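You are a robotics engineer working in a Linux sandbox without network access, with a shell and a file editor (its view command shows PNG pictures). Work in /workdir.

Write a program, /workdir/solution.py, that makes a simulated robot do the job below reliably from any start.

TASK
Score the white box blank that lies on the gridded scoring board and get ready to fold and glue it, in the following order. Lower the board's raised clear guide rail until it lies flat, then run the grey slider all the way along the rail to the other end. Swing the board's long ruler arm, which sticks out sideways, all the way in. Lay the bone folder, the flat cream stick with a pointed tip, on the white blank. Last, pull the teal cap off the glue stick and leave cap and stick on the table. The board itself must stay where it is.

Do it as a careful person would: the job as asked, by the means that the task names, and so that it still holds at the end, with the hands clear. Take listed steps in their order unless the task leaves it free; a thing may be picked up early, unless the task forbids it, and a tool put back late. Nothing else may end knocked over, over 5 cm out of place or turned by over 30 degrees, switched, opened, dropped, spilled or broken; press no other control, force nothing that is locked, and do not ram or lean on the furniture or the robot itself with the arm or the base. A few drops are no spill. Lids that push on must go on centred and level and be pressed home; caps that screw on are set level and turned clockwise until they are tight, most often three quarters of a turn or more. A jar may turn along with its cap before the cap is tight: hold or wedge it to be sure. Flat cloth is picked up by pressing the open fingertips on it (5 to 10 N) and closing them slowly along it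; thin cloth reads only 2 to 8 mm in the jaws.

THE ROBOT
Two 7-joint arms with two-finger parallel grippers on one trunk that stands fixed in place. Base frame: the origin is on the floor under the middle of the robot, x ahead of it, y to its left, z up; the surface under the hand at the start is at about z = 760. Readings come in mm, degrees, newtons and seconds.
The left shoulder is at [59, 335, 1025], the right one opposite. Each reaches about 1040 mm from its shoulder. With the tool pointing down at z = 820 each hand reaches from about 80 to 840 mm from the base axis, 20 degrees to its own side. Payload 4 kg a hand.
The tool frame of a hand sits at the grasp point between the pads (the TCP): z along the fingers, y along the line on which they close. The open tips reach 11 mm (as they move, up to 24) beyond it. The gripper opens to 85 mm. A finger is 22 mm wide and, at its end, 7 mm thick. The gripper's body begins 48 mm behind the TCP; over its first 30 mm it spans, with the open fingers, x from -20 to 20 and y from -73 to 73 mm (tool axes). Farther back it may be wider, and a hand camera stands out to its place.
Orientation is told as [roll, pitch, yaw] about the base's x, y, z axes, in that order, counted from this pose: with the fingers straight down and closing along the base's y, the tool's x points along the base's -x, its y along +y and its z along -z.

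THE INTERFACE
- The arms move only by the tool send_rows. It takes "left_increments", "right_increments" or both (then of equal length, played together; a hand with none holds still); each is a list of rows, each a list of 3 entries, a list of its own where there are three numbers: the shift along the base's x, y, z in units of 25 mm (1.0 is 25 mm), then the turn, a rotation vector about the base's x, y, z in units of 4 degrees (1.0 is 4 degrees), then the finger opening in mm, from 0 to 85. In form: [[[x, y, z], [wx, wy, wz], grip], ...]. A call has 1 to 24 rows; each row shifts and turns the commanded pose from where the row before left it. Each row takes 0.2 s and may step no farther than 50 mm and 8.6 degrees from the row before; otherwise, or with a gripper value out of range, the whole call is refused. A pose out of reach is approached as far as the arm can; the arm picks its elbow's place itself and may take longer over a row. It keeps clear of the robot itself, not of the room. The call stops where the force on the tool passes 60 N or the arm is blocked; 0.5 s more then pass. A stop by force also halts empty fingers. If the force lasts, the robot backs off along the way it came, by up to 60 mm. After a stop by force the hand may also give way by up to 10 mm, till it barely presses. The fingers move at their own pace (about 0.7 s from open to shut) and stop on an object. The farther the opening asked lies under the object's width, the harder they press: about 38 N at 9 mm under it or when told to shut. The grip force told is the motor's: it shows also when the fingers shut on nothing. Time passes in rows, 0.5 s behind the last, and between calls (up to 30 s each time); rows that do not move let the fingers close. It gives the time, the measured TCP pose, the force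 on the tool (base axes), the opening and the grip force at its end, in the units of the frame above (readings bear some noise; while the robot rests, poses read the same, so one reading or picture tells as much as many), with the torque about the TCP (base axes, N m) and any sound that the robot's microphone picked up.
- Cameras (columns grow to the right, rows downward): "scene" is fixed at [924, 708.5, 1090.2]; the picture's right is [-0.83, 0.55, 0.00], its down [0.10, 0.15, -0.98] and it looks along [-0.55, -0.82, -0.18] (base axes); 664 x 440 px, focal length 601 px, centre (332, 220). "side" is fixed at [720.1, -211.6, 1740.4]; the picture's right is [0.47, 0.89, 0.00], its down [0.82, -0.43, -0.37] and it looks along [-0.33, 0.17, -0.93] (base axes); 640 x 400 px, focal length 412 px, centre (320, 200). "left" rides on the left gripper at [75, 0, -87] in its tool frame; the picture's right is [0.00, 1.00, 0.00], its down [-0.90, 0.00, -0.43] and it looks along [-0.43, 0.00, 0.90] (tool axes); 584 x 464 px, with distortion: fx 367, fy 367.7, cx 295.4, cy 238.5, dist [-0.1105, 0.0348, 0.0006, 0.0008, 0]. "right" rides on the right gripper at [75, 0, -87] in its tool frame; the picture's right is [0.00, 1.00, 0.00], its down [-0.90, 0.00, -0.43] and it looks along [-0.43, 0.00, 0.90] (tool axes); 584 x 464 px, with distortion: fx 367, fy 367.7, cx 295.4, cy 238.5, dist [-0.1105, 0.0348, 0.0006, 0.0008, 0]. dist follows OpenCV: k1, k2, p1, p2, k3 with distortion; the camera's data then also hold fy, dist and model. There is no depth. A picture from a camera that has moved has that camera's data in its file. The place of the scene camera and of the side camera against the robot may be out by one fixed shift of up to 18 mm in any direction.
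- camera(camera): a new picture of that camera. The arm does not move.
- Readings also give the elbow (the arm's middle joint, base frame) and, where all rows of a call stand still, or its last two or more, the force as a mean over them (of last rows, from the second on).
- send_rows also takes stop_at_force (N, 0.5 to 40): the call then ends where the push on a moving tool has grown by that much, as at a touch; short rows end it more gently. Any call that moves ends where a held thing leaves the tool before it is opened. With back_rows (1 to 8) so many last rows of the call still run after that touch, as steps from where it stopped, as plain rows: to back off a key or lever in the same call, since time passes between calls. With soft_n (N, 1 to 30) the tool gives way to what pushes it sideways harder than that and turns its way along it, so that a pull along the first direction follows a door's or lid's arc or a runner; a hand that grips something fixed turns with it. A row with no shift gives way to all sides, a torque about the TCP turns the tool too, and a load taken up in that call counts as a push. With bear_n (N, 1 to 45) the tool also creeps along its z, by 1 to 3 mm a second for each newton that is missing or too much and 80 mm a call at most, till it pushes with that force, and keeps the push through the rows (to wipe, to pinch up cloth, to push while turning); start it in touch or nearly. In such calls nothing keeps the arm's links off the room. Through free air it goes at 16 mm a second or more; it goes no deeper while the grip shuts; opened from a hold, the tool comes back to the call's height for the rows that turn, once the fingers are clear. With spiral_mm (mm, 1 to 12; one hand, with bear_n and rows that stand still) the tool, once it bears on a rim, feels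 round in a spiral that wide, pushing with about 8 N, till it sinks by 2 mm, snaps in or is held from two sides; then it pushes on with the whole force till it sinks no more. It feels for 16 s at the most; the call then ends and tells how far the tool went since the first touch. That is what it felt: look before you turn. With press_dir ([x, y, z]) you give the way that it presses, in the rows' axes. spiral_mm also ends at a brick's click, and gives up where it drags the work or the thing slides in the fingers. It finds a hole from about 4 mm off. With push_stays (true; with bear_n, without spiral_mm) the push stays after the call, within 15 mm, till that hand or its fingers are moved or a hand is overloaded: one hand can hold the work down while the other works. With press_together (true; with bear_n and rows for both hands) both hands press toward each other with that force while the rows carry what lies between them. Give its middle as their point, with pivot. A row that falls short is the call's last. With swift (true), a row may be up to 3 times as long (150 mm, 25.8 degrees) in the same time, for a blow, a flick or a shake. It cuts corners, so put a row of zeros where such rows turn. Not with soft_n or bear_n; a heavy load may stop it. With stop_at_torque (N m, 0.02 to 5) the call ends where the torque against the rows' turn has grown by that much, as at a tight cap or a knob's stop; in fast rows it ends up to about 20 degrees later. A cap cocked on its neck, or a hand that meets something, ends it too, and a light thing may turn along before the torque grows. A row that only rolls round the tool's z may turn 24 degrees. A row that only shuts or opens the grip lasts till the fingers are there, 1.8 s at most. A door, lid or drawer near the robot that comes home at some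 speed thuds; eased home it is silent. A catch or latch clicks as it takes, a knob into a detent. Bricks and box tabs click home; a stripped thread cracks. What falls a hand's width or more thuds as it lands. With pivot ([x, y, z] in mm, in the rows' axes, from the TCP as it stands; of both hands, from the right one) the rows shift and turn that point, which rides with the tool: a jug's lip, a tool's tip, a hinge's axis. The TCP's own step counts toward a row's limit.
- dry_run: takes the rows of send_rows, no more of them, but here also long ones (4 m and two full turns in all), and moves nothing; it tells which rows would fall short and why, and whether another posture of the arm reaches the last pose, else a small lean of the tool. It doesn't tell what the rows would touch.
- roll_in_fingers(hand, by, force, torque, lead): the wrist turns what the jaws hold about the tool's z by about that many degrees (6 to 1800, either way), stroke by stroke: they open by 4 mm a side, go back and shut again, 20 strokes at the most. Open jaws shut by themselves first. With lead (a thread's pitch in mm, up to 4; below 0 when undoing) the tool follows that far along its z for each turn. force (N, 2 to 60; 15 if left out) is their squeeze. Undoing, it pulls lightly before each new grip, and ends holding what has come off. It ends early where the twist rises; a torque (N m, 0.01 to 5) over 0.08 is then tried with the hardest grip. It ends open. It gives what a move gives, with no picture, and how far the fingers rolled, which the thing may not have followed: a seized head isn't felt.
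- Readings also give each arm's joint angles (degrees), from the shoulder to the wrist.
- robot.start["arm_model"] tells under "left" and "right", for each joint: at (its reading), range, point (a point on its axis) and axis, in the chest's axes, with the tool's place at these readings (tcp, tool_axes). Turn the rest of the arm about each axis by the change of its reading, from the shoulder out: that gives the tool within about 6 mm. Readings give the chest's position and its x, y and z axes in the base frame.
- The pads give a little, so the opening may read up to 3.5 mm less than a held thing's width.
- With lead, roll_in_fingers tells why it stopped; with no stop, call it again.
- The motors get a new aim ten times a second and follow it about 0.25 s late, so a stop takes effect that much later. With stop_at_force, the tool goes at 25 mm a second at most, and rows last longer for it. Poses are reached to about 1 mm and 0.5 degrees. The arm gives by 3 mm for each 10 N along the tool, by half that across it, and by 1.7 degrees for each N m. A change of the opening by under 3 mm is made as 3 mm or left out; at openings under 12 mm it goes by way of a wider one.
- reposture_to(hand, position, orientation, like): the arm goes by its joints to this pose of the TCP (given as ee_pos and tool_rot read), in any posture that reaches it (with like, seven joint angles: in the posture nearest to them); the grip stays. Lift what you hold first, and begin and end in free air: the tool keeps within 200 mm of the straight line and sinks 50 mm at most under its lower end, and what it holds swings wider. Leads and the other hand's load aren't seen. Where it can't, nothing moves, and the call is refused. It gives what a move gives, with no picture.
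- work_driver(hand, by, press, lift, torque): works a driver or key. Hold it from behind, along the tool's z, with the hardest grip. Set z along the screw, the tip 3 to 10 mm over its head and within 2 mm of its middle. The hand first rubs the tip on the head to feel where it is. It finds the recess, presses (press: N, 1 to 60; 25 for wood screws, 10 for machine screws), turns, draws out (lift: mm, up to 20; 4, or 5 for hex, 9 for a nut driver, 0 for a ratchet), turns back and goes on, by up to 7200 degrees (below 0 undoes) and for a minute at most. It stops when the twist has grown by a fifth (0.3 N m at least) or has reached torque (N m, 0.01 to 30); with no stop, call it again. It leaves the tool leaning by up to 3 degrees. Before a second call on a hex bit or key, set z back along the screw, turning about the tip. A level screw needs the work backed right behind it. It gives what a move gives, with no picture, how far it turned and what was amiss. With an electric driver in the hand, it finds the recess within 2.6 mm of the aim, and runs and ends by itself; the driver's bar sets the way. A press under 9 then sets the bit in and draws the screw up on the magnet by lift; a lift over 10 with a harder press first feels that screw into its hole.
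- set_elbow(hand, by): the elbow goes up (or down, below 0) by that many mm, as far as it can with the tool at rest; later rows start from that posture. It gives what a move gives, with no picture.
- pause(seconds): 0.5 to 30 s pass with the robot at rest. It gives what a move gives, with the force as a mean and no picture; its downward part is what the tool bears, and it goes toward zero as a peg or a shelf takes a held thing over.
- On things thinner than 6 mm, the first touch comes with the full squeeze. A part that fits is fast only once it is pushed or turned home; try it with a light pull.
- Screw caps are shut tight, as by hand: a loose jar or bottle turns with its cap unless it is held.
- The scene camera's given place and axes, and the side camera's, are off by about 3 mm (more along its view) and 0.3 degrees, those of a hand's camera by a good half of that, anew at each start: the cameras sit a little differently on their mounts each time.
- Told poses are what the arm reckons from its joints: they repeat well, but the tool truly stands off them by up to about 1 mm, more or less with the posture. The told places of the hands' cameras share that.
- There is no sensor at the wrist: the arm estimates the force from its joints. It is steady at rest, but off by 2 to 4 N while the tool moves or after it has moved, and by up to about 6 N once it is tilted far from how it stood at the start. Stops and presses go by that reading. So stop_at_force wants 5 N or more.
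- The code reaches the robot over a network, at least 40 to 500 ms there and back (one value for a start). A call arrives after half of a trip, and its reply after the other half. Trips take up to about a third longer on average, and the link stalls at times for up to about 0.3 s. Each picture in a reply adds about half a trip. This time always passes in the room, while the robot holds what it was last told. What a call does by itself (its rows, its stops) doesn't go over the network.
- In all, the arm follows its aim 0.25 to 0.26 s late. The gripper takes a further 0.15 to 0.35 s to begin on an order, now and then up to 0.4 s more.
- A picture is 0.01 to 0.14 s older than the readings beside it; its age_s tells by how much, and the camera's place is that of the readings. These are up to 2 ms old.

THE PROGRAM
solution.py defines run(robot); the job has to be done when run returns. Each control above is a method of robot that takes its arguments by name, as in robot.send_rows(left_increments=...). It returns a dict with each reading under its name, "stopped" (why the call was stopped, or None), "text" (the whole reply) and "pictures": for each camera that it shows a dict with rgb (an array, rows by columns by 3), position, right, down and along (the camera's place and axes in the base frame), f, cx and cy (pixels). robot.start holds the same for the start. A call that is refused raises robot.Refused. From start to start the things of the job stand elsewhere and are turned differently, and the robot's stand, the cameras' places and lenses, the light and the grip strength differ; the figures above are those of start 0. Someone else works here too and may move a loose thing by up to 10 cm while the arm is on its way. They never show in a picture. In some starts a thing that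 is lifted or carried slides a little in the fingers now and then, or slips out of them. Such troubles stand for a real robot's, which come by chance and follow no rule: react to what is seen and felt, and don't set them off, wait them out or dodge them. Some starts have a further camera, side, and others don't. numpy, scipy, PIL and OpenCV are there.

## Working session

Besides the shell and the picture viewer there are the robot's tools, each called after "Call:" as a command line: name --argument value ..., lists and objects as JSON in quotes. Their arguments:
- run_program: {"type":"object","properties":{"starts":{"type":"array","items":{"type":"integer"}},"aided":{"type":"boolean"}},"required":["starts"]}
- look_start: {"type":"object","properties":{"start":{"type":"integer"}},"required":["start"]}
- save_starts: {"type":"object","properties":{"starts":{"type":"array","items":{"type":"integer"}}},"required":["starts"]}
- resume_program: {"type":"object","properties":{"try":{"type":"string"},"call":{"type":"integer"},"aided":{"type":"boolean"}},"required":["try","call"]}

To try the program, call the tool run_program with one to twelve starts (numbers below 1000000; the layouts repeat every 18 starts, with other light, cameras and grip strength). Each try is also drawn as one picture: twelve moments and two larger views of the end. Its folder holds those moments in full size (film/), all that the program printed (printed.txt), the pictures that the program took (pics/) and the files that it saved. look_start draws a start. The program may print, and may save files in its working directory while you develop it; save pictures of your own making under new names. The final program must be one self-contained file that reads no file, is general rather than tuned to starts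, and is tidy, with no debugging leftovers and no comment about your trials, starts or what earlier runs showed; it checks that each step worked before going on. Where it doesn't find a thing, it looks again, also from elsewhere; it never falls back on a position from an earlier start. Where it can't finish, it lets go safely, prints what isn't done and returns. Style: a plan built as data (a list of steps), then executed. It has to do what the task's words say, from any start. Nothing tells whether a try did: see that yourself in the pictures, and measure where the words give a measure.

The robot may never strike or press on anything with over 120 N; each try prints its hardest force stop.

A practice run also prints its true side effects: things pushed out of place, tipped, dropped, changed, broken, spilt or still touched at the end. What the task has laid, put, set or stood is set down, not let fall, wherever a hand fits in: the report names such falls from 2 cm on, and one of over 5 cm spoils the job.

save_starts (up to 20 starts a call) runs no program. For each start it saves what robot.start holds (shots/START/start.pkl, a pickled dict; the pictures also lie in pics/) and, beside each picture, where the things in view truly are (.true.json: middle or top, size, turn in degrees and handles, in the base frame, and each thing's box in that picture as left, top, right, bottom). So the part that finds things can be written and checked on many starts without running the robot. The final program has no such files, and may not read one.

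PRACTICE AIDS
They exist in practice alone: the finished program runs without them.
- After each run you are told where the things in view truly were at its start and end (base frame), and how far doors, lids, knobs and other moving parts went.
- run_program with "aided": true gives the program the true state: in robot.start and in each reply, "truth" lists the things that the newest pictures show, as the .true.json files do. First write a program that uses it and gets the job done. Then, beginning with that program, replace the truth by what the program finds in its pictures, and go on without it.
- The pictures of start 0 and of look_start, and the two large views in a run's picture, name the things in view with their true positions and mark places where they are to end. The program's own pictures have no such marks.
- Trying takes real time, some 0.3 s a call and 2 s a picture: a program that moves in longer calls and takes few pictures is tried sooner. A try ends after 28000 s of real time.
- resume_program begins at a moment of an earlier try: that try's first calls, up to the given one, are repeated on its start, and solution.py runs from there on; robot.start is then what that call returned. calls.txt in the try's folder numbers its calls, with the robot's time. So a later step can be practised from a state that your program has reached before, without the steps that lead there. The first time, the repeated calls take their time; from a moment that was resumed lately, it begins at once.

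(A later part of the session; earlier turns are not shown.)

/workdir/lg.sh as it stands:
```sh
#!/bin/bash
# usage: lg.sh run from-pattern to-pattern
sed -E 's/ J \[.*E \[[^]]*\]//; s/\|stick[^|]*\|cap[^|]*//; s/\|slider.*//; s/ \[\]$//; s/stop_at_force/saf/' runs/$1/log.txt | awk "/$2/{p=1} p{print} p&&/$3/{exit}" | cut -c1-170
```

```bash
cd /workdir && ls && wc -l src/*.py && cat build.sh && ./lg.sh 026_start118 "DROP 600" RESULT | head -80
```

```text
__pycache__
avg.py
build.sh
capcrop.py
dev
geo.py
lg.sh
mont.py
moved.py
pics
runs
shots
solution.py
src
src_v1
src_v2
start0
t1.py
t10.py
t11.py
t12.py
t13.py
t14.py
t15.py
t16.py
t17.py
t18.py
t19.py
t2.py
t20.py
t21.py
t22.py
t23.py
t24.py
t25.py
t26.py
t27.py
t28.py
t3.py
t4.py
t5.py
t6.py
t7.py
t8.py
t9.py
truth.py
v
vt.py
vw.py
  170 src/a_head.py
  358 src/b_vision.py
  168 src/c_motion.py
  616 src/d_job.py
 1312 total
#!/bin/bash
# usage: build.sh [extra files...]   (no args: the final program)
cd /workdir
python3 - "$@" <<'P'
import sys,glob
parts=sorted(glob.glob('src/*.py'))
s="\n\n".join(open(p).read().rstrip("\n")+"\n" for p in parts)
for e in sys.argv[1:]: s+=open(e).read()
open('solution.py','w').write(s)
P
python3 -m py_compile solution.py && wc -l solution.py
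>> DROP 600 -120 -120
  [521.5] right n=18  -> [599.6, -121.4, 814.9] yaw -119.9 lean -0.1 op 22.1 F [-0.5, 0.3, 0.5] 
  [523.2] right n=1  -> [599.6, -121.2, 814.8] yaw -119.8 lean -0.1 op 34.0 F [-0.4, 0.4, 0.9] 
  [524.7] right n=1  -> [599.6, -121.2, 814.8] yaw -119.8 lean -0.1 op 0.0 F [-0.3, 0.4, 0.9] 
  [527.0] right n=8  -> [600.0, -121.2, 910.2] yaw -119.8 lean -0.1 op 0.0 F [0.1, 0.1, 0.6] 
  [528.9] right n=6  -> [550.8, 6.6, 954.9] yaw -90.3 lean -0.0 op 84.9 F [0.7, -0.5, -0.1] 
  view41 right |folder [608, -120, 775] 56.0 tilt 11 |board [550, 0, 774] -90.0 
     find_board -> F(551.4,-0.4,-0.3) (0.2s)
     find_blank -> F(564.9,20.4,-1.1) (0.1s)
  [531.3] right n=5  -> [600.3, -101.2, 930.0] yaw -89.9 lean 0.1 op 84.9 F [-0.1, 0.2, 1.0] 
  view42 right |folder [608, -120, 775] 56.0 tilt 11 |board [550, 0, 774] -90.0 
     find_folder -> (F(612.0,-122.6,53.4),760.00) (1.5s)
>>    fell [[608.0, -120.0, 775.0], 56.0, 11]
  [535.2] right n=7  -> [584.9, -159.8, 896.2] yaw -126.6 lean -0.1 op 84.9 F [0.6, -0.4, 0.3] 
  [536.0] right n=1  -> [584.9, -159.3, 896.0] yaw -126.6 lean -0.1 op 84.9 F [0.4, -0.3, 0.2] 
  view43 right |folder [608, -120, 775] 56.0 tilt 11 |board [550, 0, 774] -90.0 
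     find_folder -> (F(609.5,-120.6,56.2),760.00) (1.2s)
  [538.8] right n=3  -> [583.5, -158.6, 820.3] yaw -124.0 lean 0.2 op 84.9 F [-1.3, -0.3, -0.5] 
  view44 right |folder [608, -120, 775] 56.0 tilt 11 |board [550, 0, 774] -90.0 
     find_folder -> (F(609.3,-121.7,56.1),760.00) (1.4s)
  [542.3] right n=1  -> [583.4, -158.5, 820.6] yaw -124.0 lean 0.2 op 0.0 F [-1.2, -0.3, -0.7] 
  [543.4] right n=2  -> [610.0, -125.2, 814.6] yaw -124.1 lean 0.3 op 0.0 F [0.5, -1.9, 0.7] 
  [545.1] right n=4 {'saf': 9} -> [609.3, -125.9, 803.0] yaw -124.0 lean -0.4 op 0.0 F [0.8, -0.2, 2.5] stopped in row 4 (right hand): TOUCH
>> lay the bone folder on the blank: the right hand did not get there: stopped in row 4 (right hand): the force on the tool changed by as much as was asked; the commanded
  [547.6] right n=9  -> [609.2, -126.4, 910.5] yaw -124.0 lean -0.4 op 0.0 F [0.2, -1.3, -1.0] 
  [549.5] right n=6  -> [550.8, 5.3, 954.7] yaw -90.0 lean -0.0 op 85.1 F [1.1, -0.3, 1.0] 
  view45 right |folder [609, -119, 775] 56.0 tilt 11 |board [550, 0, 774] -90.0 
     find_board -> F(551.2,-0.4,-0.2) (0.2s)
     find_blank -> F(565.0,20.5,-1.1) (0.2s)
  [552.0] right n=6  -> [609.8, -132.5, 930.4] yaw -90.1 lean -0.1 op 85.1 F [0.4, -0.6, 1.7] 
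  view46 right |folder [609, -119, 775] 56.0 tilt 11 |board [550, 0, 774] -90.0 
     find_folder -> (F(612.3,-120.8,54.5),760.00) (1.4s)
  [555.8] right n=7  -> [585.9, -157.9, 894.7] yaw -125.4 lean 0.3 op 85.1 F [0.4, 0.5, 1.3] 
  [556.6] right n=1  -> [584.7, -158.3, 896.0] yaw -125.4 lean -0.1 op 85.1 F [0.6, 0.3, 1.1] 
  view47 right |folder [609, -119, 775] 56.0 tilt 11 |board [550, 0, 774] -90.0 
     find_folder -> (F(610.1,-120.8,56.2),760.00) (1.2s)
  [559.4] right n=3  -> [585.1, -159.2, 820.3] yaw -124.1 lean 0.1 op 85.1 F [-0.4, -0.2, 0.6] 
  view48 right |folder [609, -119, 775] 56.0 tilt 11 |board [550, 0, 774] -90.0 
     find_folder -> (F(609.9,-121.6,56.0),760.00) (1.2s)
  [562.6] right n=1  -> [585.0, -159.4, 820.4] yaw -124.1 lean 0.1 op 0.0 F [-0.3, -0.1, 0.6] 
  [563.7] right n=2  -> [609.9, -124.6, 814.8] yaw -124.1 lean 0.2 op 0.0 F [0.9, -0.1, 0.7] 
  [565.4] right n=4 {'saf': 9} -> [609.9, -126.2, 803.0] yaw -124.2 lean -0.2 op 0.0 F [-0.3, 1.1, 1.0] stopped in row 4 (right hand): TOUCH
>> lay the bone folder on the blank: the right hand did not get there: stopped in row 4 (right hand): the force on the tool changed by as much as was asked; the commanded
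  [567.9] right n=9  -> [610.0, -126.1, 909.7] yaw -124.2 lean -0.2 op 0.0 F [-1.0, 0.0, 0.2] 
  [569.8] right n=6  -> [550.1, 5.8, 955.4] yaw -90.2 lean -0.2 op 85.1 F [0.8, 0.4, 1.4] 
  view49 right |folder [610, -119, 775] 56.0 tilt 11 |board [550, 0, 774] -90.0 
     find_board -> F(551.5,-0.4,-0.2) (0.1s)
     find_blank -> F(565.2,20.3,-1.1) (0.1s)
  [572.2] right n=6  -> [610.7, -132.8, 929.9] yaw -89.8 lean 0.0 op 85.1 F [0.8, -0.7, -0.7] 
  view50 right |folder [610, -119, 775] 56.0 tilt 11 |board [550, 0, 774] -90.0 
     find_folder -> (F(613.0,-121.0,54.3),760.00) (2.1s)
  [576.6] right n=7  -> [585.9, -157.3, 896.4] yaw -125.7 lean -0.0 op 85.1 F [0.0, 0.0, 1.2] 
  [577.4] right n=1  -> [586.2, -158.7, 894.6] yaw -125.7 lean 0.2 op 85.1 F [0.4, -0.5, 0.9] 
  view51 right |folder [610, -119, 775] 56.0 tilt 11 |board [550, 0, 774] -90.0 
     find_folder -> (F(611.4,-121.0,56.0),760.00) (1.2s)
  [580.2] right n=3  -> [585.5, -159.7, 821.1] yaw -124.3 lean 0.1 op 85.1 F [-0.4, -0.3, 0.0] 
  view52 right |folder [610, -119, 775] 56.0 tilt 11 |board [550, 0, 774] -90.0 
     find_folder -> (F(610.7,-121.7,56.0),760.00) (0.8s)
  [583.3] right n=1  -> [585.4, -159.6, 821.1] yaw -123.9 lean 0.1 op 0.0 F [-0.1, -0.2, 0.0] 
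  [584.4] right n=2  -> [611.3, -125.3, 815.0] yaw -124.5 lean 0.2 op 0.0 F [0.3, 1.0, 1.5] 
  [586.1] right n=4 {'saf': 9} -> [611.3, -125.7, 803.2] yaw -124.5 lean -0.5 op 0.0 F [-0.1, -0.7, 2.4] stopped in row 4 (right hand): TOUCH
>> lay the bone folder on the blank: the right hand did not get there: stopped in row 4 (right hand): the force on the tool changed by as much as was asked; the commanded
  [588.6] right n=9  -> [609.0, -126.7, 909.8] yaw -124.5 lean -0.4 op 0.0 F [0.1, 1.1, -0.3] 
  [590.5] right n=6  -> [551.7, 4.9, 954.8] yaw -89.8 lean 0.0 op 85.1 F [1.3, -0.8, 1.6] 
  view53 right |folder [610, -120, 775] 56.0 tilt 11 |board [550, 0, 774] -90.0 
     find_board -> F(551.2,-0.2,-0.2) (0.2s)
     find_blank -> F(564.7,20.6,-1.1) (0.2s)
  [593.0] right n=6  -> [611.3, -132.6, 929.8] yaw -89.9 lean -0.1 op 85.1 F [0.6, 0.7, 1.4] 
  view54 right |folder [610, -120, 775] 56.0 tilt 11 |board [550, 0, 774] -90.0 
     find_folder -> (F(613.0,-121.1,54.3),760.00) (1.6s)
>>    RESULT False 593.0 [[610.0, -120.0, 775.0], 56.0, 11] [550.0, 0.0, 774.0]
```

```bash
cd /workdir && cat src/a_head.py src/b_vision.py
```

```text
"""Score a box blank on the scoring board and get ready to fold and glue it.

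The things are found with the hand cameras by fitting their known shapes. PLAN, at the
end of the file, lists the steps; each has an action and a check that must pass before
the next step begins. Lengths are in mm, angles in degrees, forces in newtons.
"""
from collections import namedtuple
from copy import copy
from functools import partial

import cv2
import numpy as np
from scipy.ndimage import gaussian_filter1d
from scipy.spatial.transform import Rotation

TABLE = 760.0


class Trouble(Exception):
    """A step cannot go on as it was planned."""


# ---------------------------------------------------------------- plane geometry

def heading(angle):
    """The level unit vector at this angle from the base's x."""
    return np.array([np.cos(np.radians(angle)), np.sin(np.radians(angle)), 0.0])


def wrap(angle, low=-180.0, period=360.0):
    """The same angle within the period that begins at low."""
    return (angle - low) % period + low


def apart(a, b):
    """The level distance between points."""
    return np.linalg.norm((np.asarray(a) - b)[..., :2], axis=-1)


class Frame(namedtuple("Frame", "x y yaw")):
    """A place and heading on the table. Its own axes are u and v; heights stay as they are."""

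    @property
    def origin(self):
        return np.array([self.x, self.y, 0.0])

    @property
    def axes(self):
        return np.array([heading(self.yaw), heading(self.yaw + 90), [0, 0, 1]])

    def place(self, points):
        return np.asarray(points, float) @ self.axes + self.origin

    def local(self, points):
        return (np.asarray(points, float) - self.origin) @ self.axes.T

    def child(self, u, v, yaw=0.0):
        return Frame(*self.place([u, v, 0])[:2], self.yaw + yaw)


def box_distance(points, box):
    """How far points lie outside a box (u from, u to, v from, v to); below zero inside it."""
    u, v = points[..., 0], points[..., 1]
    du, dv = np.maximum(box[0] - u, u - box[1]), np.maximum(box[2] - v, v - box[3])
    return np.hypot(np.maximum(du, 0), np.maximum(dv, 0)) + np.minimum(np.maximum(du, dv), 0)


def grid(u_from, u_to, v_from, v_to, z, step):
    u, v = np.meshgrid(np.arange(u_from, u_to, step), np.arange(v_from, v_to, step), indexing="ij")
    return np.stack([u, v, np.full(u.shape, z)], -1)


def outline(z, spacing, *lines):
    """Samples (u, v, z, normal) along polylines that have their lighter side on the left."""
    samples = []
    for line in lines:
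        for a, b in zip(np.array(line[:-1], float), np.array(line[1:], float)):
            length = np.linalg.norm(b - a)
            count = max(1, round(length / spacing))
            du, dv = (b - a) / length
            samples += [[*(a + (b - a) * (i + 0.5) / count), z, -dv, du, 0] for i in range(count)]
    return np.array(samples)


# ---------------------------------------------------------------- the things' shapes

# The board's frame lies at its middle: u runs along the rail toward the end where the
# slider starts, and v runs across the board toward the rail's hinge.
BOARD_TOP = TABLE + 19.0
BOARD_BOX = (-190, 190, -92, 121)
BOARD_WHITE = grid(-150, 170, -76, -50, BOARD_TOP, 4)
BOARD_EDGES = outline(
    BOARD_TOP, 5,
    [(-107, -78), (169, -78)], [(-163, -83), (-131, -83)],
    [(-184.1, 66), (-184.2, 25), (-182.4, -10), (-180.8, -30), (-178.3, -45), (-172.8, -70)],
    [(-158.3, -72), (-158.3, 66)], [(-155.1, 66), (-155.1, -72)],
    [(175.7, -70), (175.7, 66)], [(179.4, 66), (179.4, -70)], [(183.4, -70), (183.4, 66)],
    [(-181.8, 32), (-181.8, 49)], [(-170.3, 49), (-170.3, 32)],
    [(-105, 72.7), (-175, 72.7)], [(143, 72.7), (125, 72.7)],
    [(-175, 82.7), (-105, 82.7)], [(125, 82.7), (143, 82.7)])

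RAIL_HINGE = (116.0, TABLE + 24.0)      # v and height of the hinge line
RAIL_TAB = (23.0, 53.0)                 # u of the rail's tab and a radius that lies on it
RAIL_TOP, RAIL_END_TOP = TABLE + 23.0, TABLE + 27.0     # when it lies flat

SLIDER_V = 77.5
SLIDER_START, SLIDER_END = 158.0, -147.0
SLIDER_HALF_LENGTH = 13.4
SLIDER_TOP = TABLE + 30.8               # of its plate, which bears a button
SLIDER_EDGES = np.vstack([
    outline(TABLE + 27, 1.2, [(-13.4, 1), (-13.4, -6)], [(13.4, -6), (13.4, 1)]),
    outline(TABLE + 38, 3, [(-6, -6.8), (6, -6.8)], [(8.9, -4), (8.9, 4)],
            [(6, 6.8), (-6, 6.8)], [(-8.9, 4), (-8.9, -4)])])

# The ruler's frame lies at its pivot with u along the arm; it swings toward its own v.
RULER_PIVOT = (-145.0, -108.0)
RULER_SWING = 88.0
RULER_BOX = (-16, 190, -25, 15)
RULER_EDGES = outline(TABLE + 18, 4, [(10, -10.1), (180, -6.2)], [(165, 13.4), (10, 9.9)])
RULER_PUSH = (115.0, -31.2, TABLE + 8)  # where the shut fingertips touch its lip

BLANK_BOX = (-108, 108, -60, 30)       # the part that the rail leaves free
BLANK_EDGES = outline(BOARD_TOP + 0.5, 5, [(-108, 42), (-108, -60), (108, -60), (108, 42)])

# The folder's frame lies at its middle with u toward the point.
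FOLDER_WIDTH, FOLDER_THICKNESS = 22.0, 6.0
FOLDER_SIDES = [[(-67, -10.9), (35, -10.9)], [(35, 10.9), (-67, 10.9)]]
FOLDER_POINT = [[(42, -9.7), (70, -2.6)], [(70, 2.6), (42, 9.7)]]
FOLDER_HEEL = [[(-73, 7), (-73, -7)]]
FOLDER_FLANKS = [outline(0, 2.5, line) for line in FOLDER_POINT]
FOLDER_EDGES = np.vstack([outline(0, 5, *FOLDER_SIDES), *FOLDER_FLANKS, outline(0, 2.5, *FOLDER_HEEL)])
FOLDER_RIM = outline(0, 8, *FOLDER_SIDES, *FOLDER_POINT, *FOLDER_HEEL)[:, :3]
FOLDER_FACE = grid(-60, 36, -6, 7, 0, 6)
# It lies flat on the table or on the board, or its lower end rests on the table and it leans on the board.
FOLDER_RESTS = [(TABLE, 0.0), (BOARD_TOP, 0.0)] + [(TABLE, way * slope) for slope in (0.14, 0.2, 0.26) for way in (1, -1)]

# Upright cylinders from the bottom up: radius, bottom, top, and whether the part is teal.
GLUE_WIDTH = 24.0
CAP_FOOT, CAP_HEIGHT, NECK_HEIGHT = 66.0, 26.0, 17.0
STICK_BODY = [(12, 0, 18, True), (12, 18, 56, False), (12, 56, CAP_FOOT, True)]
CAPPED_STICK = STICK_BODY + [(12, CAP_FOOT, CAP_FOOT + CAP_HEIGHT, True)]
OPEN_STICK = STICK_BODY + [(12, CAP_FOOT - 1, CAP_FOOT, False), (10, CAP_FOOT, CAP_FOOT + NECK_HEIGHT, False)]
RING = np.array([heading(angle) for angle in range(0, 360, 15)])


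def board_distance(board, points):
    return box_distance(board.local(points), BOARD_BOX)


def ruler_frame(board, swing):
    return board.child(*RULER_PIVOT, swing - 90)


def on_folder(points, surface, slope):
    """Points or outline samples of the folder, put at the height of its upper face."""
    points = np.array(points, float)
    points[..., 2] = surface + FOLDER_THICKNESS - 1 + 73 * abs(slope) + slope * points[..., 0]
    return points


def cylinder(radius, bottom, top):
    """Points round both ends of an upright cylinder."""
    return np.vstack([RING * radius + [0, 0, z] for z in (bottom, top)])


def tip_reach(opening):
    """How far the fingertips reach beyond the TCP; they swing out on arcs as they shut."""
    return np.sqrt(57.15 ** 2 - (opening / 2 - 6) ** 2) - 32.85


# ---------------------------------------------------------------- vision

class View:
    """A hand camera's picture, with the part that the hand's own fingers hide marked."""

    def __init__(self, picture, tcp, rotation, opening, cast):
        self.camera = picture
        self.rgb = cv2.GaussianBlur(picture["rgb"].astype(np.float32), (0, 0), 0.6)
        red, green, blue = np.moveaxis(cv2.GaussianBlur(self.rgb, (0, 0), 0.8), 2, 0)
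        self.grey = self.rgb.mean(2)
        self.cream = np.log((red + green + 20) / (2 * blue + 20)) - cast
        self.teal = (np.minimum(green, blue) - red) / (np.maximum(green, blue) + 10) > 0.18
        self.white = (blue > 0.55 * red) & (self.grey > 40) & ~self.teal
        self.clear = np.ones(self.grey.shape, np.float32)
        inner, tip = opening / 2 - 1, tip_reach(opening) + 1
        pad = [(x, inner + y, tip - z) for x in (-12, 12) for y in (0, 12) for z in (0, 40)]
        link = [(x, y, z) for x in (-20, 20)
                for y, z in ((inner, tip - 38), (inner + 24, tip - 38), (74, -60), (0, -48))]
        for part in (pad, link):
            for side in (1, -1):
                pixels = self.project(tcp + (np.array(part) * [1, side, 1]) @ rotation.T, lens=False)
                cv2.fillConvexPoly(self.clear, cv2.convexHull(np.int32(pixels)), 0)
        self.clear = cv2.erode(self.clear, np.ones((13, 13)))

    def moved(self, offset):
        """The same picture, taken as if the camera sat this much farther along its view."""
        view = copy(self)
        view.camera = {**self.camera, "position": self.camera["position"] + offset * self.camera["along"]}
        return view

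    def project(self, points, lens=True):
        camera = self.camera
        ray = points - camera["position"]
        depth = np.maximum(ray @ camera["along"], 1.0)
        x, y = ray @ camera["right"] / depth, ray @ camera["down"] / depth
        if lens:
            k1, k2, p1, p2, k3 = camera["dist"]
            r2 = np.minimum(x * x + y * y, 4.0)
            gain = 1 + r2 * (k1 + r2 * (k2 + r2 * k3))
            x, y = (x * gain + 2 * p1 * x * y + p2 * (r2 + 2 * x * x),
                    y * gain + 2 * p2 * x * y + p1 * (r2 + 2 * y * y))
        return np.stack([camera["cx"] + camera["f"] * x, camera["cy"] + camera["fy"] * y], -1)

    def on_plane(self, pixel, z):
        """The point at height z that this pixel shows."""
        camera = self.camera
        matrix = np.array([[camera["f"], 0, camera["cx"]], [0, camera["fy"], camera["cy"]], [0, 0, 1]])
        x, y = cv2.undistortPoints(np.array([[pixel]], float), matrix, np.array(camera["dist"], float))[0, 0]
        ray = camera["along"] + x * camera["right"] + y * camera["down"]
        return camera["position"] + ray * (z - camera["position"][2]) / ray[2]

    def middle(self):
        """The point on the table in the middle of the picture's clear part."""
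        return self.on_plane((self.camera["cx"], 0.7 * self.camera["cy"]), TABLE)

    def sample(self, points, *layers):
        """Whether each point is in sight, then each layer's values at the points."""
        pixels = np.clip(self.project(points), -99, 9999).astype(np.float32).reshape(len(points), -1, 2)
        seen, *values = (cv2.remap(layer, pixels, None, cv2.INTER_LINEAR) for layer in (self.clear, *layers))
        shape = points.shape[:-1]
        return [seen.reshape(shape) > 0.99] + [v.reshape(shape + v.shape[2:]) for v in values]

    def pixel_size(self, point):
        return np.linalg.norm(point - self.camera["position"]) / self.camera["f"]


Fit = namedtuple("Fit", "frame seen support")       # the shares of the shape in sight, and borne out
Folder = namedtuple("Folder", "frame surface")      # surface: the height of what it lies on
Stick = namedtuple("Stick", "foot capped")
Cap = namedtuple("Cap", "centre stands yaw")        # yaw: the heading of its axis, if it lies

# An outline is told by its brightness, or between pale surfaces by its creamier tint.
Cues = namedtuple("Cues", "grey tint")
GREY, TINT, EITHER = Cues(True, False), Cues(False, True), Cues(True, True)


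def edge_offsets(view, edges, frame, reach, cues):
    """For each outline sample: is it in sight, is there an edge near it, and how far off is that."""
    step = 0.25
    points, normals = frame.place(edges[:, :3]), edges[:, 3:] @ frame.axes
    blur = max(0.6, 0.8 * view.pixel_size(points.mean(0)))
    margin, half = int(2.5 * blur / step), int(reach / step)
    offsets = np.arange(-half - margin, half + margin + 1) * step
    across = normals[:, None, None] * offsets[:, None, None]
    along = np.cross(normals, [0, 0, 1])[:, None, None] * np.linspace(-1.5, 1.5, 5)[:, None]
    seen, grey, cream = view.sample(points[:, None, None] + across + along, view.grey, view.cream)

    def rise(layer):
        return gaussian_filter1d(layer.mean(2), blur / step, order=1)[:, margin:-margin] * 2.5 * blur / step

    strength = cues.grey * rise(grey) / (0.15 * (grey.max((1, 2)) + 10))[:, None]
    if cues.tint:
        pale = grey.min((1, 2)) > 0.45 * grey.max((1, 2))
        pale &= cream.max((1, 2)) < 0.5
        tint = rise(cream) / 0.022
        strength = np.where(pale[:, None], np.maximum(tint, -0.4 * cues.grey * tint), strength)
    offsets = offsets[margin:-margin]
    best = np.argmax(strength * (1 - 0.3 * (offsets / reach) ** 2), 1)
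    seen = seen.all((1, 2))
    return seen, seen & (strength[np.arange(len(best)), best] > 1), offsets[best]


def refine(view, edges, frame, cues=GREY, reaches=(6, 6, 4, 4, 2.5, 2.5)):
    """Move a frame until its outline lies on the picture's edges."""
    slopes = np.column_stack([edges[:, 3:5], np.radians(edges[:, 0] * edges[:, 4] - edges[:, 1] * edges[:, 3])])
    for reach in reaches:
        _, found, offsets = edge_offsets(view, edges, frame, reach, cues)
        shift = np.zeros(3)
        for scale in (reach, reach / 2, reach / 4, reach / 4):
            weights = found / (1 + ((offsets - slopes @ shift) / scale) ** 2) ** 2
            weighted = slopes.T * weights
            shift = np.linalg.solve(weighted @ slopes + np.diag([0.5, 0.5, 5]), weighted @ offsets)
        frame = frame.child(*shift)
    return Fit(frame, *agreement(view, edges, frame, cues))


def agreement(view, edges, frame, cues=GREY):
    """The share of an outline that is in sight, and the share of that which lies on an edge."""
    seen, found, offsets = edge_offsets(view, edges, frame, 3.0, cues)
    slack = 1.0 + 0.7 * view.pixel_size(frame.place(edges[:, :3].mean(0)))
    return seen.mean(), np.sum(found & (abs(offsets) < slack)) / max(seen.sum(), 1)


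def search(view, edges, window, yaws, cues=GREY, keep=4):
    """Slide and turn an outline over a window of the table and refine the best few matches."""
    step = 2.0
    radius = int(np.hypot(edges[:, 0], edges[:, 1]).max() / step) + 2
    border = radius * step
    points = grid(window[0] - border, window[1] + border, window[2] - border, window[3] + border, edges[0, 2], step)
    seen, grey, cream = view.sample(points, view.grey, view.cream)
    around = np.ones((5, 5))
    lightest = cv2.dilate(grey, around)

    def slope(layer):
        return np.dstack(np.gradient(cv2.GaussianBlur(layer, (0, 0), 0.8)))

    field = cues.grey * slope(grey) / (0.08 * (lightest + 10))[..., None]
    if cues.tint:
        pale = (cv2.erode(grey, around) > 0.45 * lightest) & (cv2.dilate(cream, around) < 0.5)
        field = np.where(pale[..., None], slope(cream) / 0.015, field)
    field *= (cv2.erode(np.uint8(seen), around) / np.sqrt(1 + (field ** 2).sum(2)))[..., None]
    scores = []
    for yaw in yaws:
        axes = Frame(0, 0, yaw).axes
        cells = np.rint(edges[:, :3] @ axes / step).astype(int) + radius
        template = np.zeros((2 * radius + 1, 2 * radius + 1, 2), np.float32)
        np.add.at(template, (cells[:, 0], cells[:, 1]), (edges[:, 3:] @ axes)[:, :2])
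        scores.append(cv2.matchTemplate(np.float32(field), template, cv2.TM_CCORR))
    scores, fits = np.array(scores), []
    for _ in range(keep):
        k, i, j = np.unravel_index(np.argmax(scores), scores.shape)
        fits.append(refine(view, edges, Frame(*points[i + radius, j + radius, :2], yaws[k]), cues))
        alike = abs(wrap(yaws - yaws[k])) < 20
        scores[alike, max(i - 8, 0):i + 9, max(j - 8, 0):j + 9] = -np.inf
    return sorted(fits, key=lambda fit: -fit.seen * fit.support)


def scan(view, edges, frames):
    """The index of the frame at which an outline stands out best."""
    points = np.array([frame.place(edges[:, :3]) for frame in frames])
    normals = np.array([edges[:, 3:] @ frame.axes for frame in frames])
    gap = max(0.8, view.pixel_size(points.mean((0, 1))))
    seen_in, inside = view.sample(points + gap * normals, view.grey)
    seen_out, outside = view.sample(points - gap * normals, view.grey)
    contrast = np.tanh(4 * (inside - outside) / (np.maximum(inside, outside) + 60)) * (seen_in & seen_out)
    return int(np.argmax(gaussian_filter1d(contrast.sum(1), 1.5)))


def tint_of(view, points):
    """How much creamier than white the picture is at these points."""
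    seen, cream = view.sample(points, view.cream)
    return float(np.median(cream[seen])) if seen.any() else 0.0


def fit_board(view, near=None):
    """Fit the board near a frame, or wherever it lies."""
    near = near or search(view, BOARD_EDGES, (350, 750, -250, 250), np.arange(-45, 45.1, 1.5), keep=2)[0].frame
    # Its far end has two like lines, so the fit is begun from either side of them as well.
    return max((refine(view, BOARD_EDGES, near.child(u, 0)) for u in (0, -7, 7)), key=lambda fit: fit.support)


def find_board(view, near=None):
    fit = fit_board(view, near)
    return fit.frame if fit.seen > 0.25 and fit.support > 0.6 else None


def gauge_on_board(view):
    """The board's frame, and what it tells of the camera: its offset along its view, and its colour cast."""
    near, seen, _ = fit_board(view)
    if seen < 0.85:
        return None
    offsets = np.arange(-12, 12.1, 1.5)
    fits = [fit_board(view.moved(offset), near) for offset in offsets]
    supports = np.array([fit.support for fit in fits])
    best = round(np.median(np.flatnonzero(supports > supports.max() - 0.05)))
    cast = tint_of(view, near.place(BOARD_WHITE))
    return (fits[best].frame, offsets[best], cast) if supports[best] > 0.7 else None


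def find_slider(view, board):
    """The slider's u, if it is seen on the rail and the rail lies flat."""
    places = np.arange(SLIDER_END - 8, SLIDER_START + 8, 0.2)
    frames = [board.child(u, SLIDER_V) for u in places]
    best = scan(view, SLIDER_EDGES, frames)
    seen, support = agreement(view, SLIDER_EDGES, frames[best])
    return places[best] if seen > 0.8 and support > 0.6 else None


def find_ruler(view, board):
    """How far the ruler is swung in."""
    swings = np.arange(-4, RULER_SWING + 4, 0.1)
    frames = [ruler_frame(board, swing) for swing in swings]
    best = scan(view, RULER_EDGES, frames)
    seen, support = agreement(view, RULER_EDGES, frames[best])
    return swings[best] if seen > 0.4 and support > 0.6 else None


def find_blank(view, board, last):
    """The blank's frame. Its last one is tried first, since the folder on it can pass for an edge."""
    window = (board.x - 80, board.x + 80, board.y - 60, board.y + 80)
    fits = [refine(view, BLANK_EDGES, last, TINT)] if last else []
    fits += search(view, BLANK_EDGES, window, board.yaw + np.arange(-21, 21.1, 1.5), TINT, keep=2)
    return next((fit.frame for fit in fits if fit.seen > 0.6 and fit.support > 0.4), None)


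def may_rest(outside, frame, surface, slope):
    """Whether a folder could rest that way; outside tells how far points lie from the board and its ruler."""
    low, _, middle, *upper = outside(frame.place([[u, 0, 0] for u in np.linspace(-70, 70, 5)]))[::-1 if slope < 0 else 1]
    if slope:
        return low > 0 and middle > -20 and min(upper) < 10
    return middle < 15 if surface == BOARD_TOP else middle > 0


def fit_folder(view, frame, surface, slope):
    """The folder fitted near a frame, and a score that is zero for other pale strips.

    Its tint tells it from those, or its point does where glare washes the tint out.
    """
    frame, seen, support = refine(view, on_folder(FOLDER_EDGES, surface, slope), frame, EITHER)
    creamy = 0.12 < tint_of(view, frame.place(on_folder(FOLDER_FACE, surface, slope))) < 0.3
    pointed = all(agreement(view, on_folder(flank, surface, slope), frame, EITHER)[1] > 0.55 for flank in FOLDER_FLANKS)
    credible = seen > 0.7 and (creamy and support > 0.72 or pointed and support > 0.78)
    return credible * (seen * support - 0.03 * bool(slope)), Folder(frame, surface)


def find_folder(view, outside, centre, within):
    """The folder, if its middle lies this near to centre."""
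    window = (centre[0] - within, centre[0] + within, centre[1] - within, centre[1] + within)
    fits = []
    for level in (TABLE, BOARD_TOP) if outside(centre) < 1.5 * within + 60 else (TABLE,):
        for rough, _, _ in search(view, on_folder(FOLDER_EDGES, level, 0), window, np.arange(0, 360, 4.0), EITHER):
            pixel = view.project(rough.place(on_folder([0, 0, 0], level, 0)))
            for rest in FOLDER_RESTS:
                frame = Frame(*view.on_plane(pixel, on_folder([0, 0, 0], *rest)[2])[:2], rough.yaw)
                if may_rest(outside, frame, *rest):
                    fits.append(fit_folder(view, frame, *rest))
    score, folder = max(fits, key=lambda fit: fit[0], default=(0, None))
    return folder if score > 0 else None


def cylinder_match(view, parts, foot):
    """How well upright cylinders standing at foot explain the teal and the white there, from 0 to 1."""
    hulls = [view.project(foot + cylinder(radius, bottom, top)) for radius, bottom, top, _ in parts]
    pixels = np.vstack(hulls)
    low = np.maximum(pixels.min(0).astype(int) - 6, 0)
    high = np.minimum(pixels.max(0).astype(int) + 7, view.teal.shape[::-1])
    if (high - low < 12).any():
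        return 0.0
    drawn = np.zeros((*(high - low)[::-1], 3), np.uint8)
    for hull, (*_, is_teal) in zip(hulls, parts):
        corners = cv2.convexHull(np.int32((hull - low) * 16))
        cv2.fillConvexPoly(drawn, corners, (255, 0, 0) if is_teal else (0, 255, 0), cv2.LINE_AA, 4)
    area = np.s_[low[1]:high[1], low[0]:high[0]]
    teal, white, clear = drawn[..., 0] / 255, drawn[..., 1] / 255, view.clear[area]
    found = view.teal[area] * clear
    teal_match = np.minimum(teal, found).sum() / max(np.maximum(teal, found).sum(), 1)
    white_match = ((white * view.white[area] * clear).sum() + 10) / (white.sum() + 10)
    return float(np.sqrt(teal_match) * white_match)


def find_cylinders(view, parts):
    """Where a glue stick of this build stands, and how well it matches."""
    _, _, stats, centres = cv2.connectedComponentsWithStats(np.uint8(view.teal * view.clear))
    moves = [heading(angle) for angle in range(0, 360, 45)]
    best, best_match = None, 0.0
    for centre in centres[1:][stats[1:, cv2.CC_STAT_AREA] > 60]:
        for height in (parts[-1][2] - 10, 10):
            foot = view.on_plane(centre, TABLE + height) - [0, 0, height]
            match = cylinder_match(view, parts, foot)
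            for step in (8, 4, 4, 2, 2, 1, 1, 0.5, 0.25):
                trials = [(cylinder_match(view, parts, foot + step * move), foot + step * move) for move in moves]
                match, foot = max([(match, foot)] + trials, key=lambda trial: trial[0])
            if match > best_match:
                best, best_match = foot, match
    return best, best_match


def find_stick(view):
    """The standing glue stick, with its cap on or off."""
    capped_foot, capped_match = find_cylinders(view, CAPPED_STICK)
    open_foot, open_match = find_cylinders(view, OPEN_STICK)
    if capped_match > max(open_match, 0.65):
        return Stick(capped_foot, True)
    return Stick(open_foot, False) if open_match > max(capped_match, 0.45) else None


def cap_matches(view, blob):
    """For each way in which the cap may stand or lie: how like this convex blob it would look."""
    moments = cv2.moments(blob)
    area, middle = moments["m00"], np.array([moments["m10"], moments["m01"]]) / moments["m00"]
    rims = cylinder(GLUE_WIDTH / 2, -CAP_HEIGHT / 2, CAP_HEIGHT / 2)
    for stands, yaw in [(True, 90)] + [(False, yaw) for yaw in range(0, 180, 3)]:
        centre = view.on_plane(middle, TABLE + (CAP_HEIGHT if stands else GLUE_WIDTH) / 2)
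        turned = rims if stands else rims[:, ::-1] @ Frame(0, 0, yaw).axes
        hull = cv2.convexHull(np.float32(view.project(centre + turned)))
        scale = np.sqrt(area / max(cv2.contourArea(hull), 1))
        if 0.9 < scale < 1.15:
            common, _ = cv2.intersectConvexConvex(blob, np.float32(middle + scale * (hull - middle)))
            yield common / (2 * area - common), Cap(centre, stands, yaw)


def find_cap(view, foot, likeness, lead):
    """The loose cap, told by its silhouette; foot is where the open stick stands.

    From some sides it looks much the same standing and lying; one must then match better by the lead.
    """
    teal = np.uint8(view.teal * view.clear)
    cv2.fillConvexPoly(teal, cv2.convexHull(np.int32(view.project(foot + cylinder(14, -1, CAP_FOOT + 2)))), 0)
    contours, _ = cv2.findContours(cv2.morphologyEx(teal, cv2.MORPH_CLOSE, np.ones((7, 7))),
                                   cv2.RETR_EXTERNAL, cv2.CHAIN_APPROX_SIMPLE)
    matches = [match for contour in contours if cv2.contourArea(contour) > 150
               for match in cap_matches(view, np.float32(cv2.convexHull(contour)))]
    best, cap = max(matches, key=lambda match: match[0], default=(0, None))
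    rival = max((match for match, other in matches if other.stands != cap.stands), default=0)
    return cap if best > max(likeness, rival + lead) else None


class Room:
    """A map, from one picture, of how much bare table lies round each point."""
    STEP = 2.0

    def __init__(self, view, free=None):
        self.corner = view.middle() - [320, 320, 0]
        points = self.corner + grid(0, 640, 0, 640, 0, self.STEP)
        seen, rgb = view.sample(points, cv2.GaussianBlur(view.rgb, (0, 0), 1.5))
        grey = rgb.mean(2)
        brown = seen & (rgb[..., 0] > 1.15 * rgb[..., 2]) & (rgb[..., 0] > rgb[..., 1])
        bare = np.uint8(brown & (grey < 1.9 * np.percentile(grey[brown] if brown.any() else grey, 40) + 8))
        if free is not None:
            hull = cv2.convexHull(np.int32(self.cells(free)[:, ::-1]))
            bare |= cv2.dilate(cv2.fillConvexPoly(np.zeros_like(bare), hull, 1), np.ones((9, 9)))
        self.distance = cv2.distanceTransform(np.pad(bare[1:-1, 1:-1], 1), cv2.DIST_L2, 5) * self.STEP

    def cells(self, points):
        return np.clip((np.atleast_2d(points) - self.corner)[:, :2] / self.STEP, 0, 640 / self.STEP - 1).astype(int)

    def clearance(self, points):
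        return self.distance[tuple(self.cells(points).T)].min()
```

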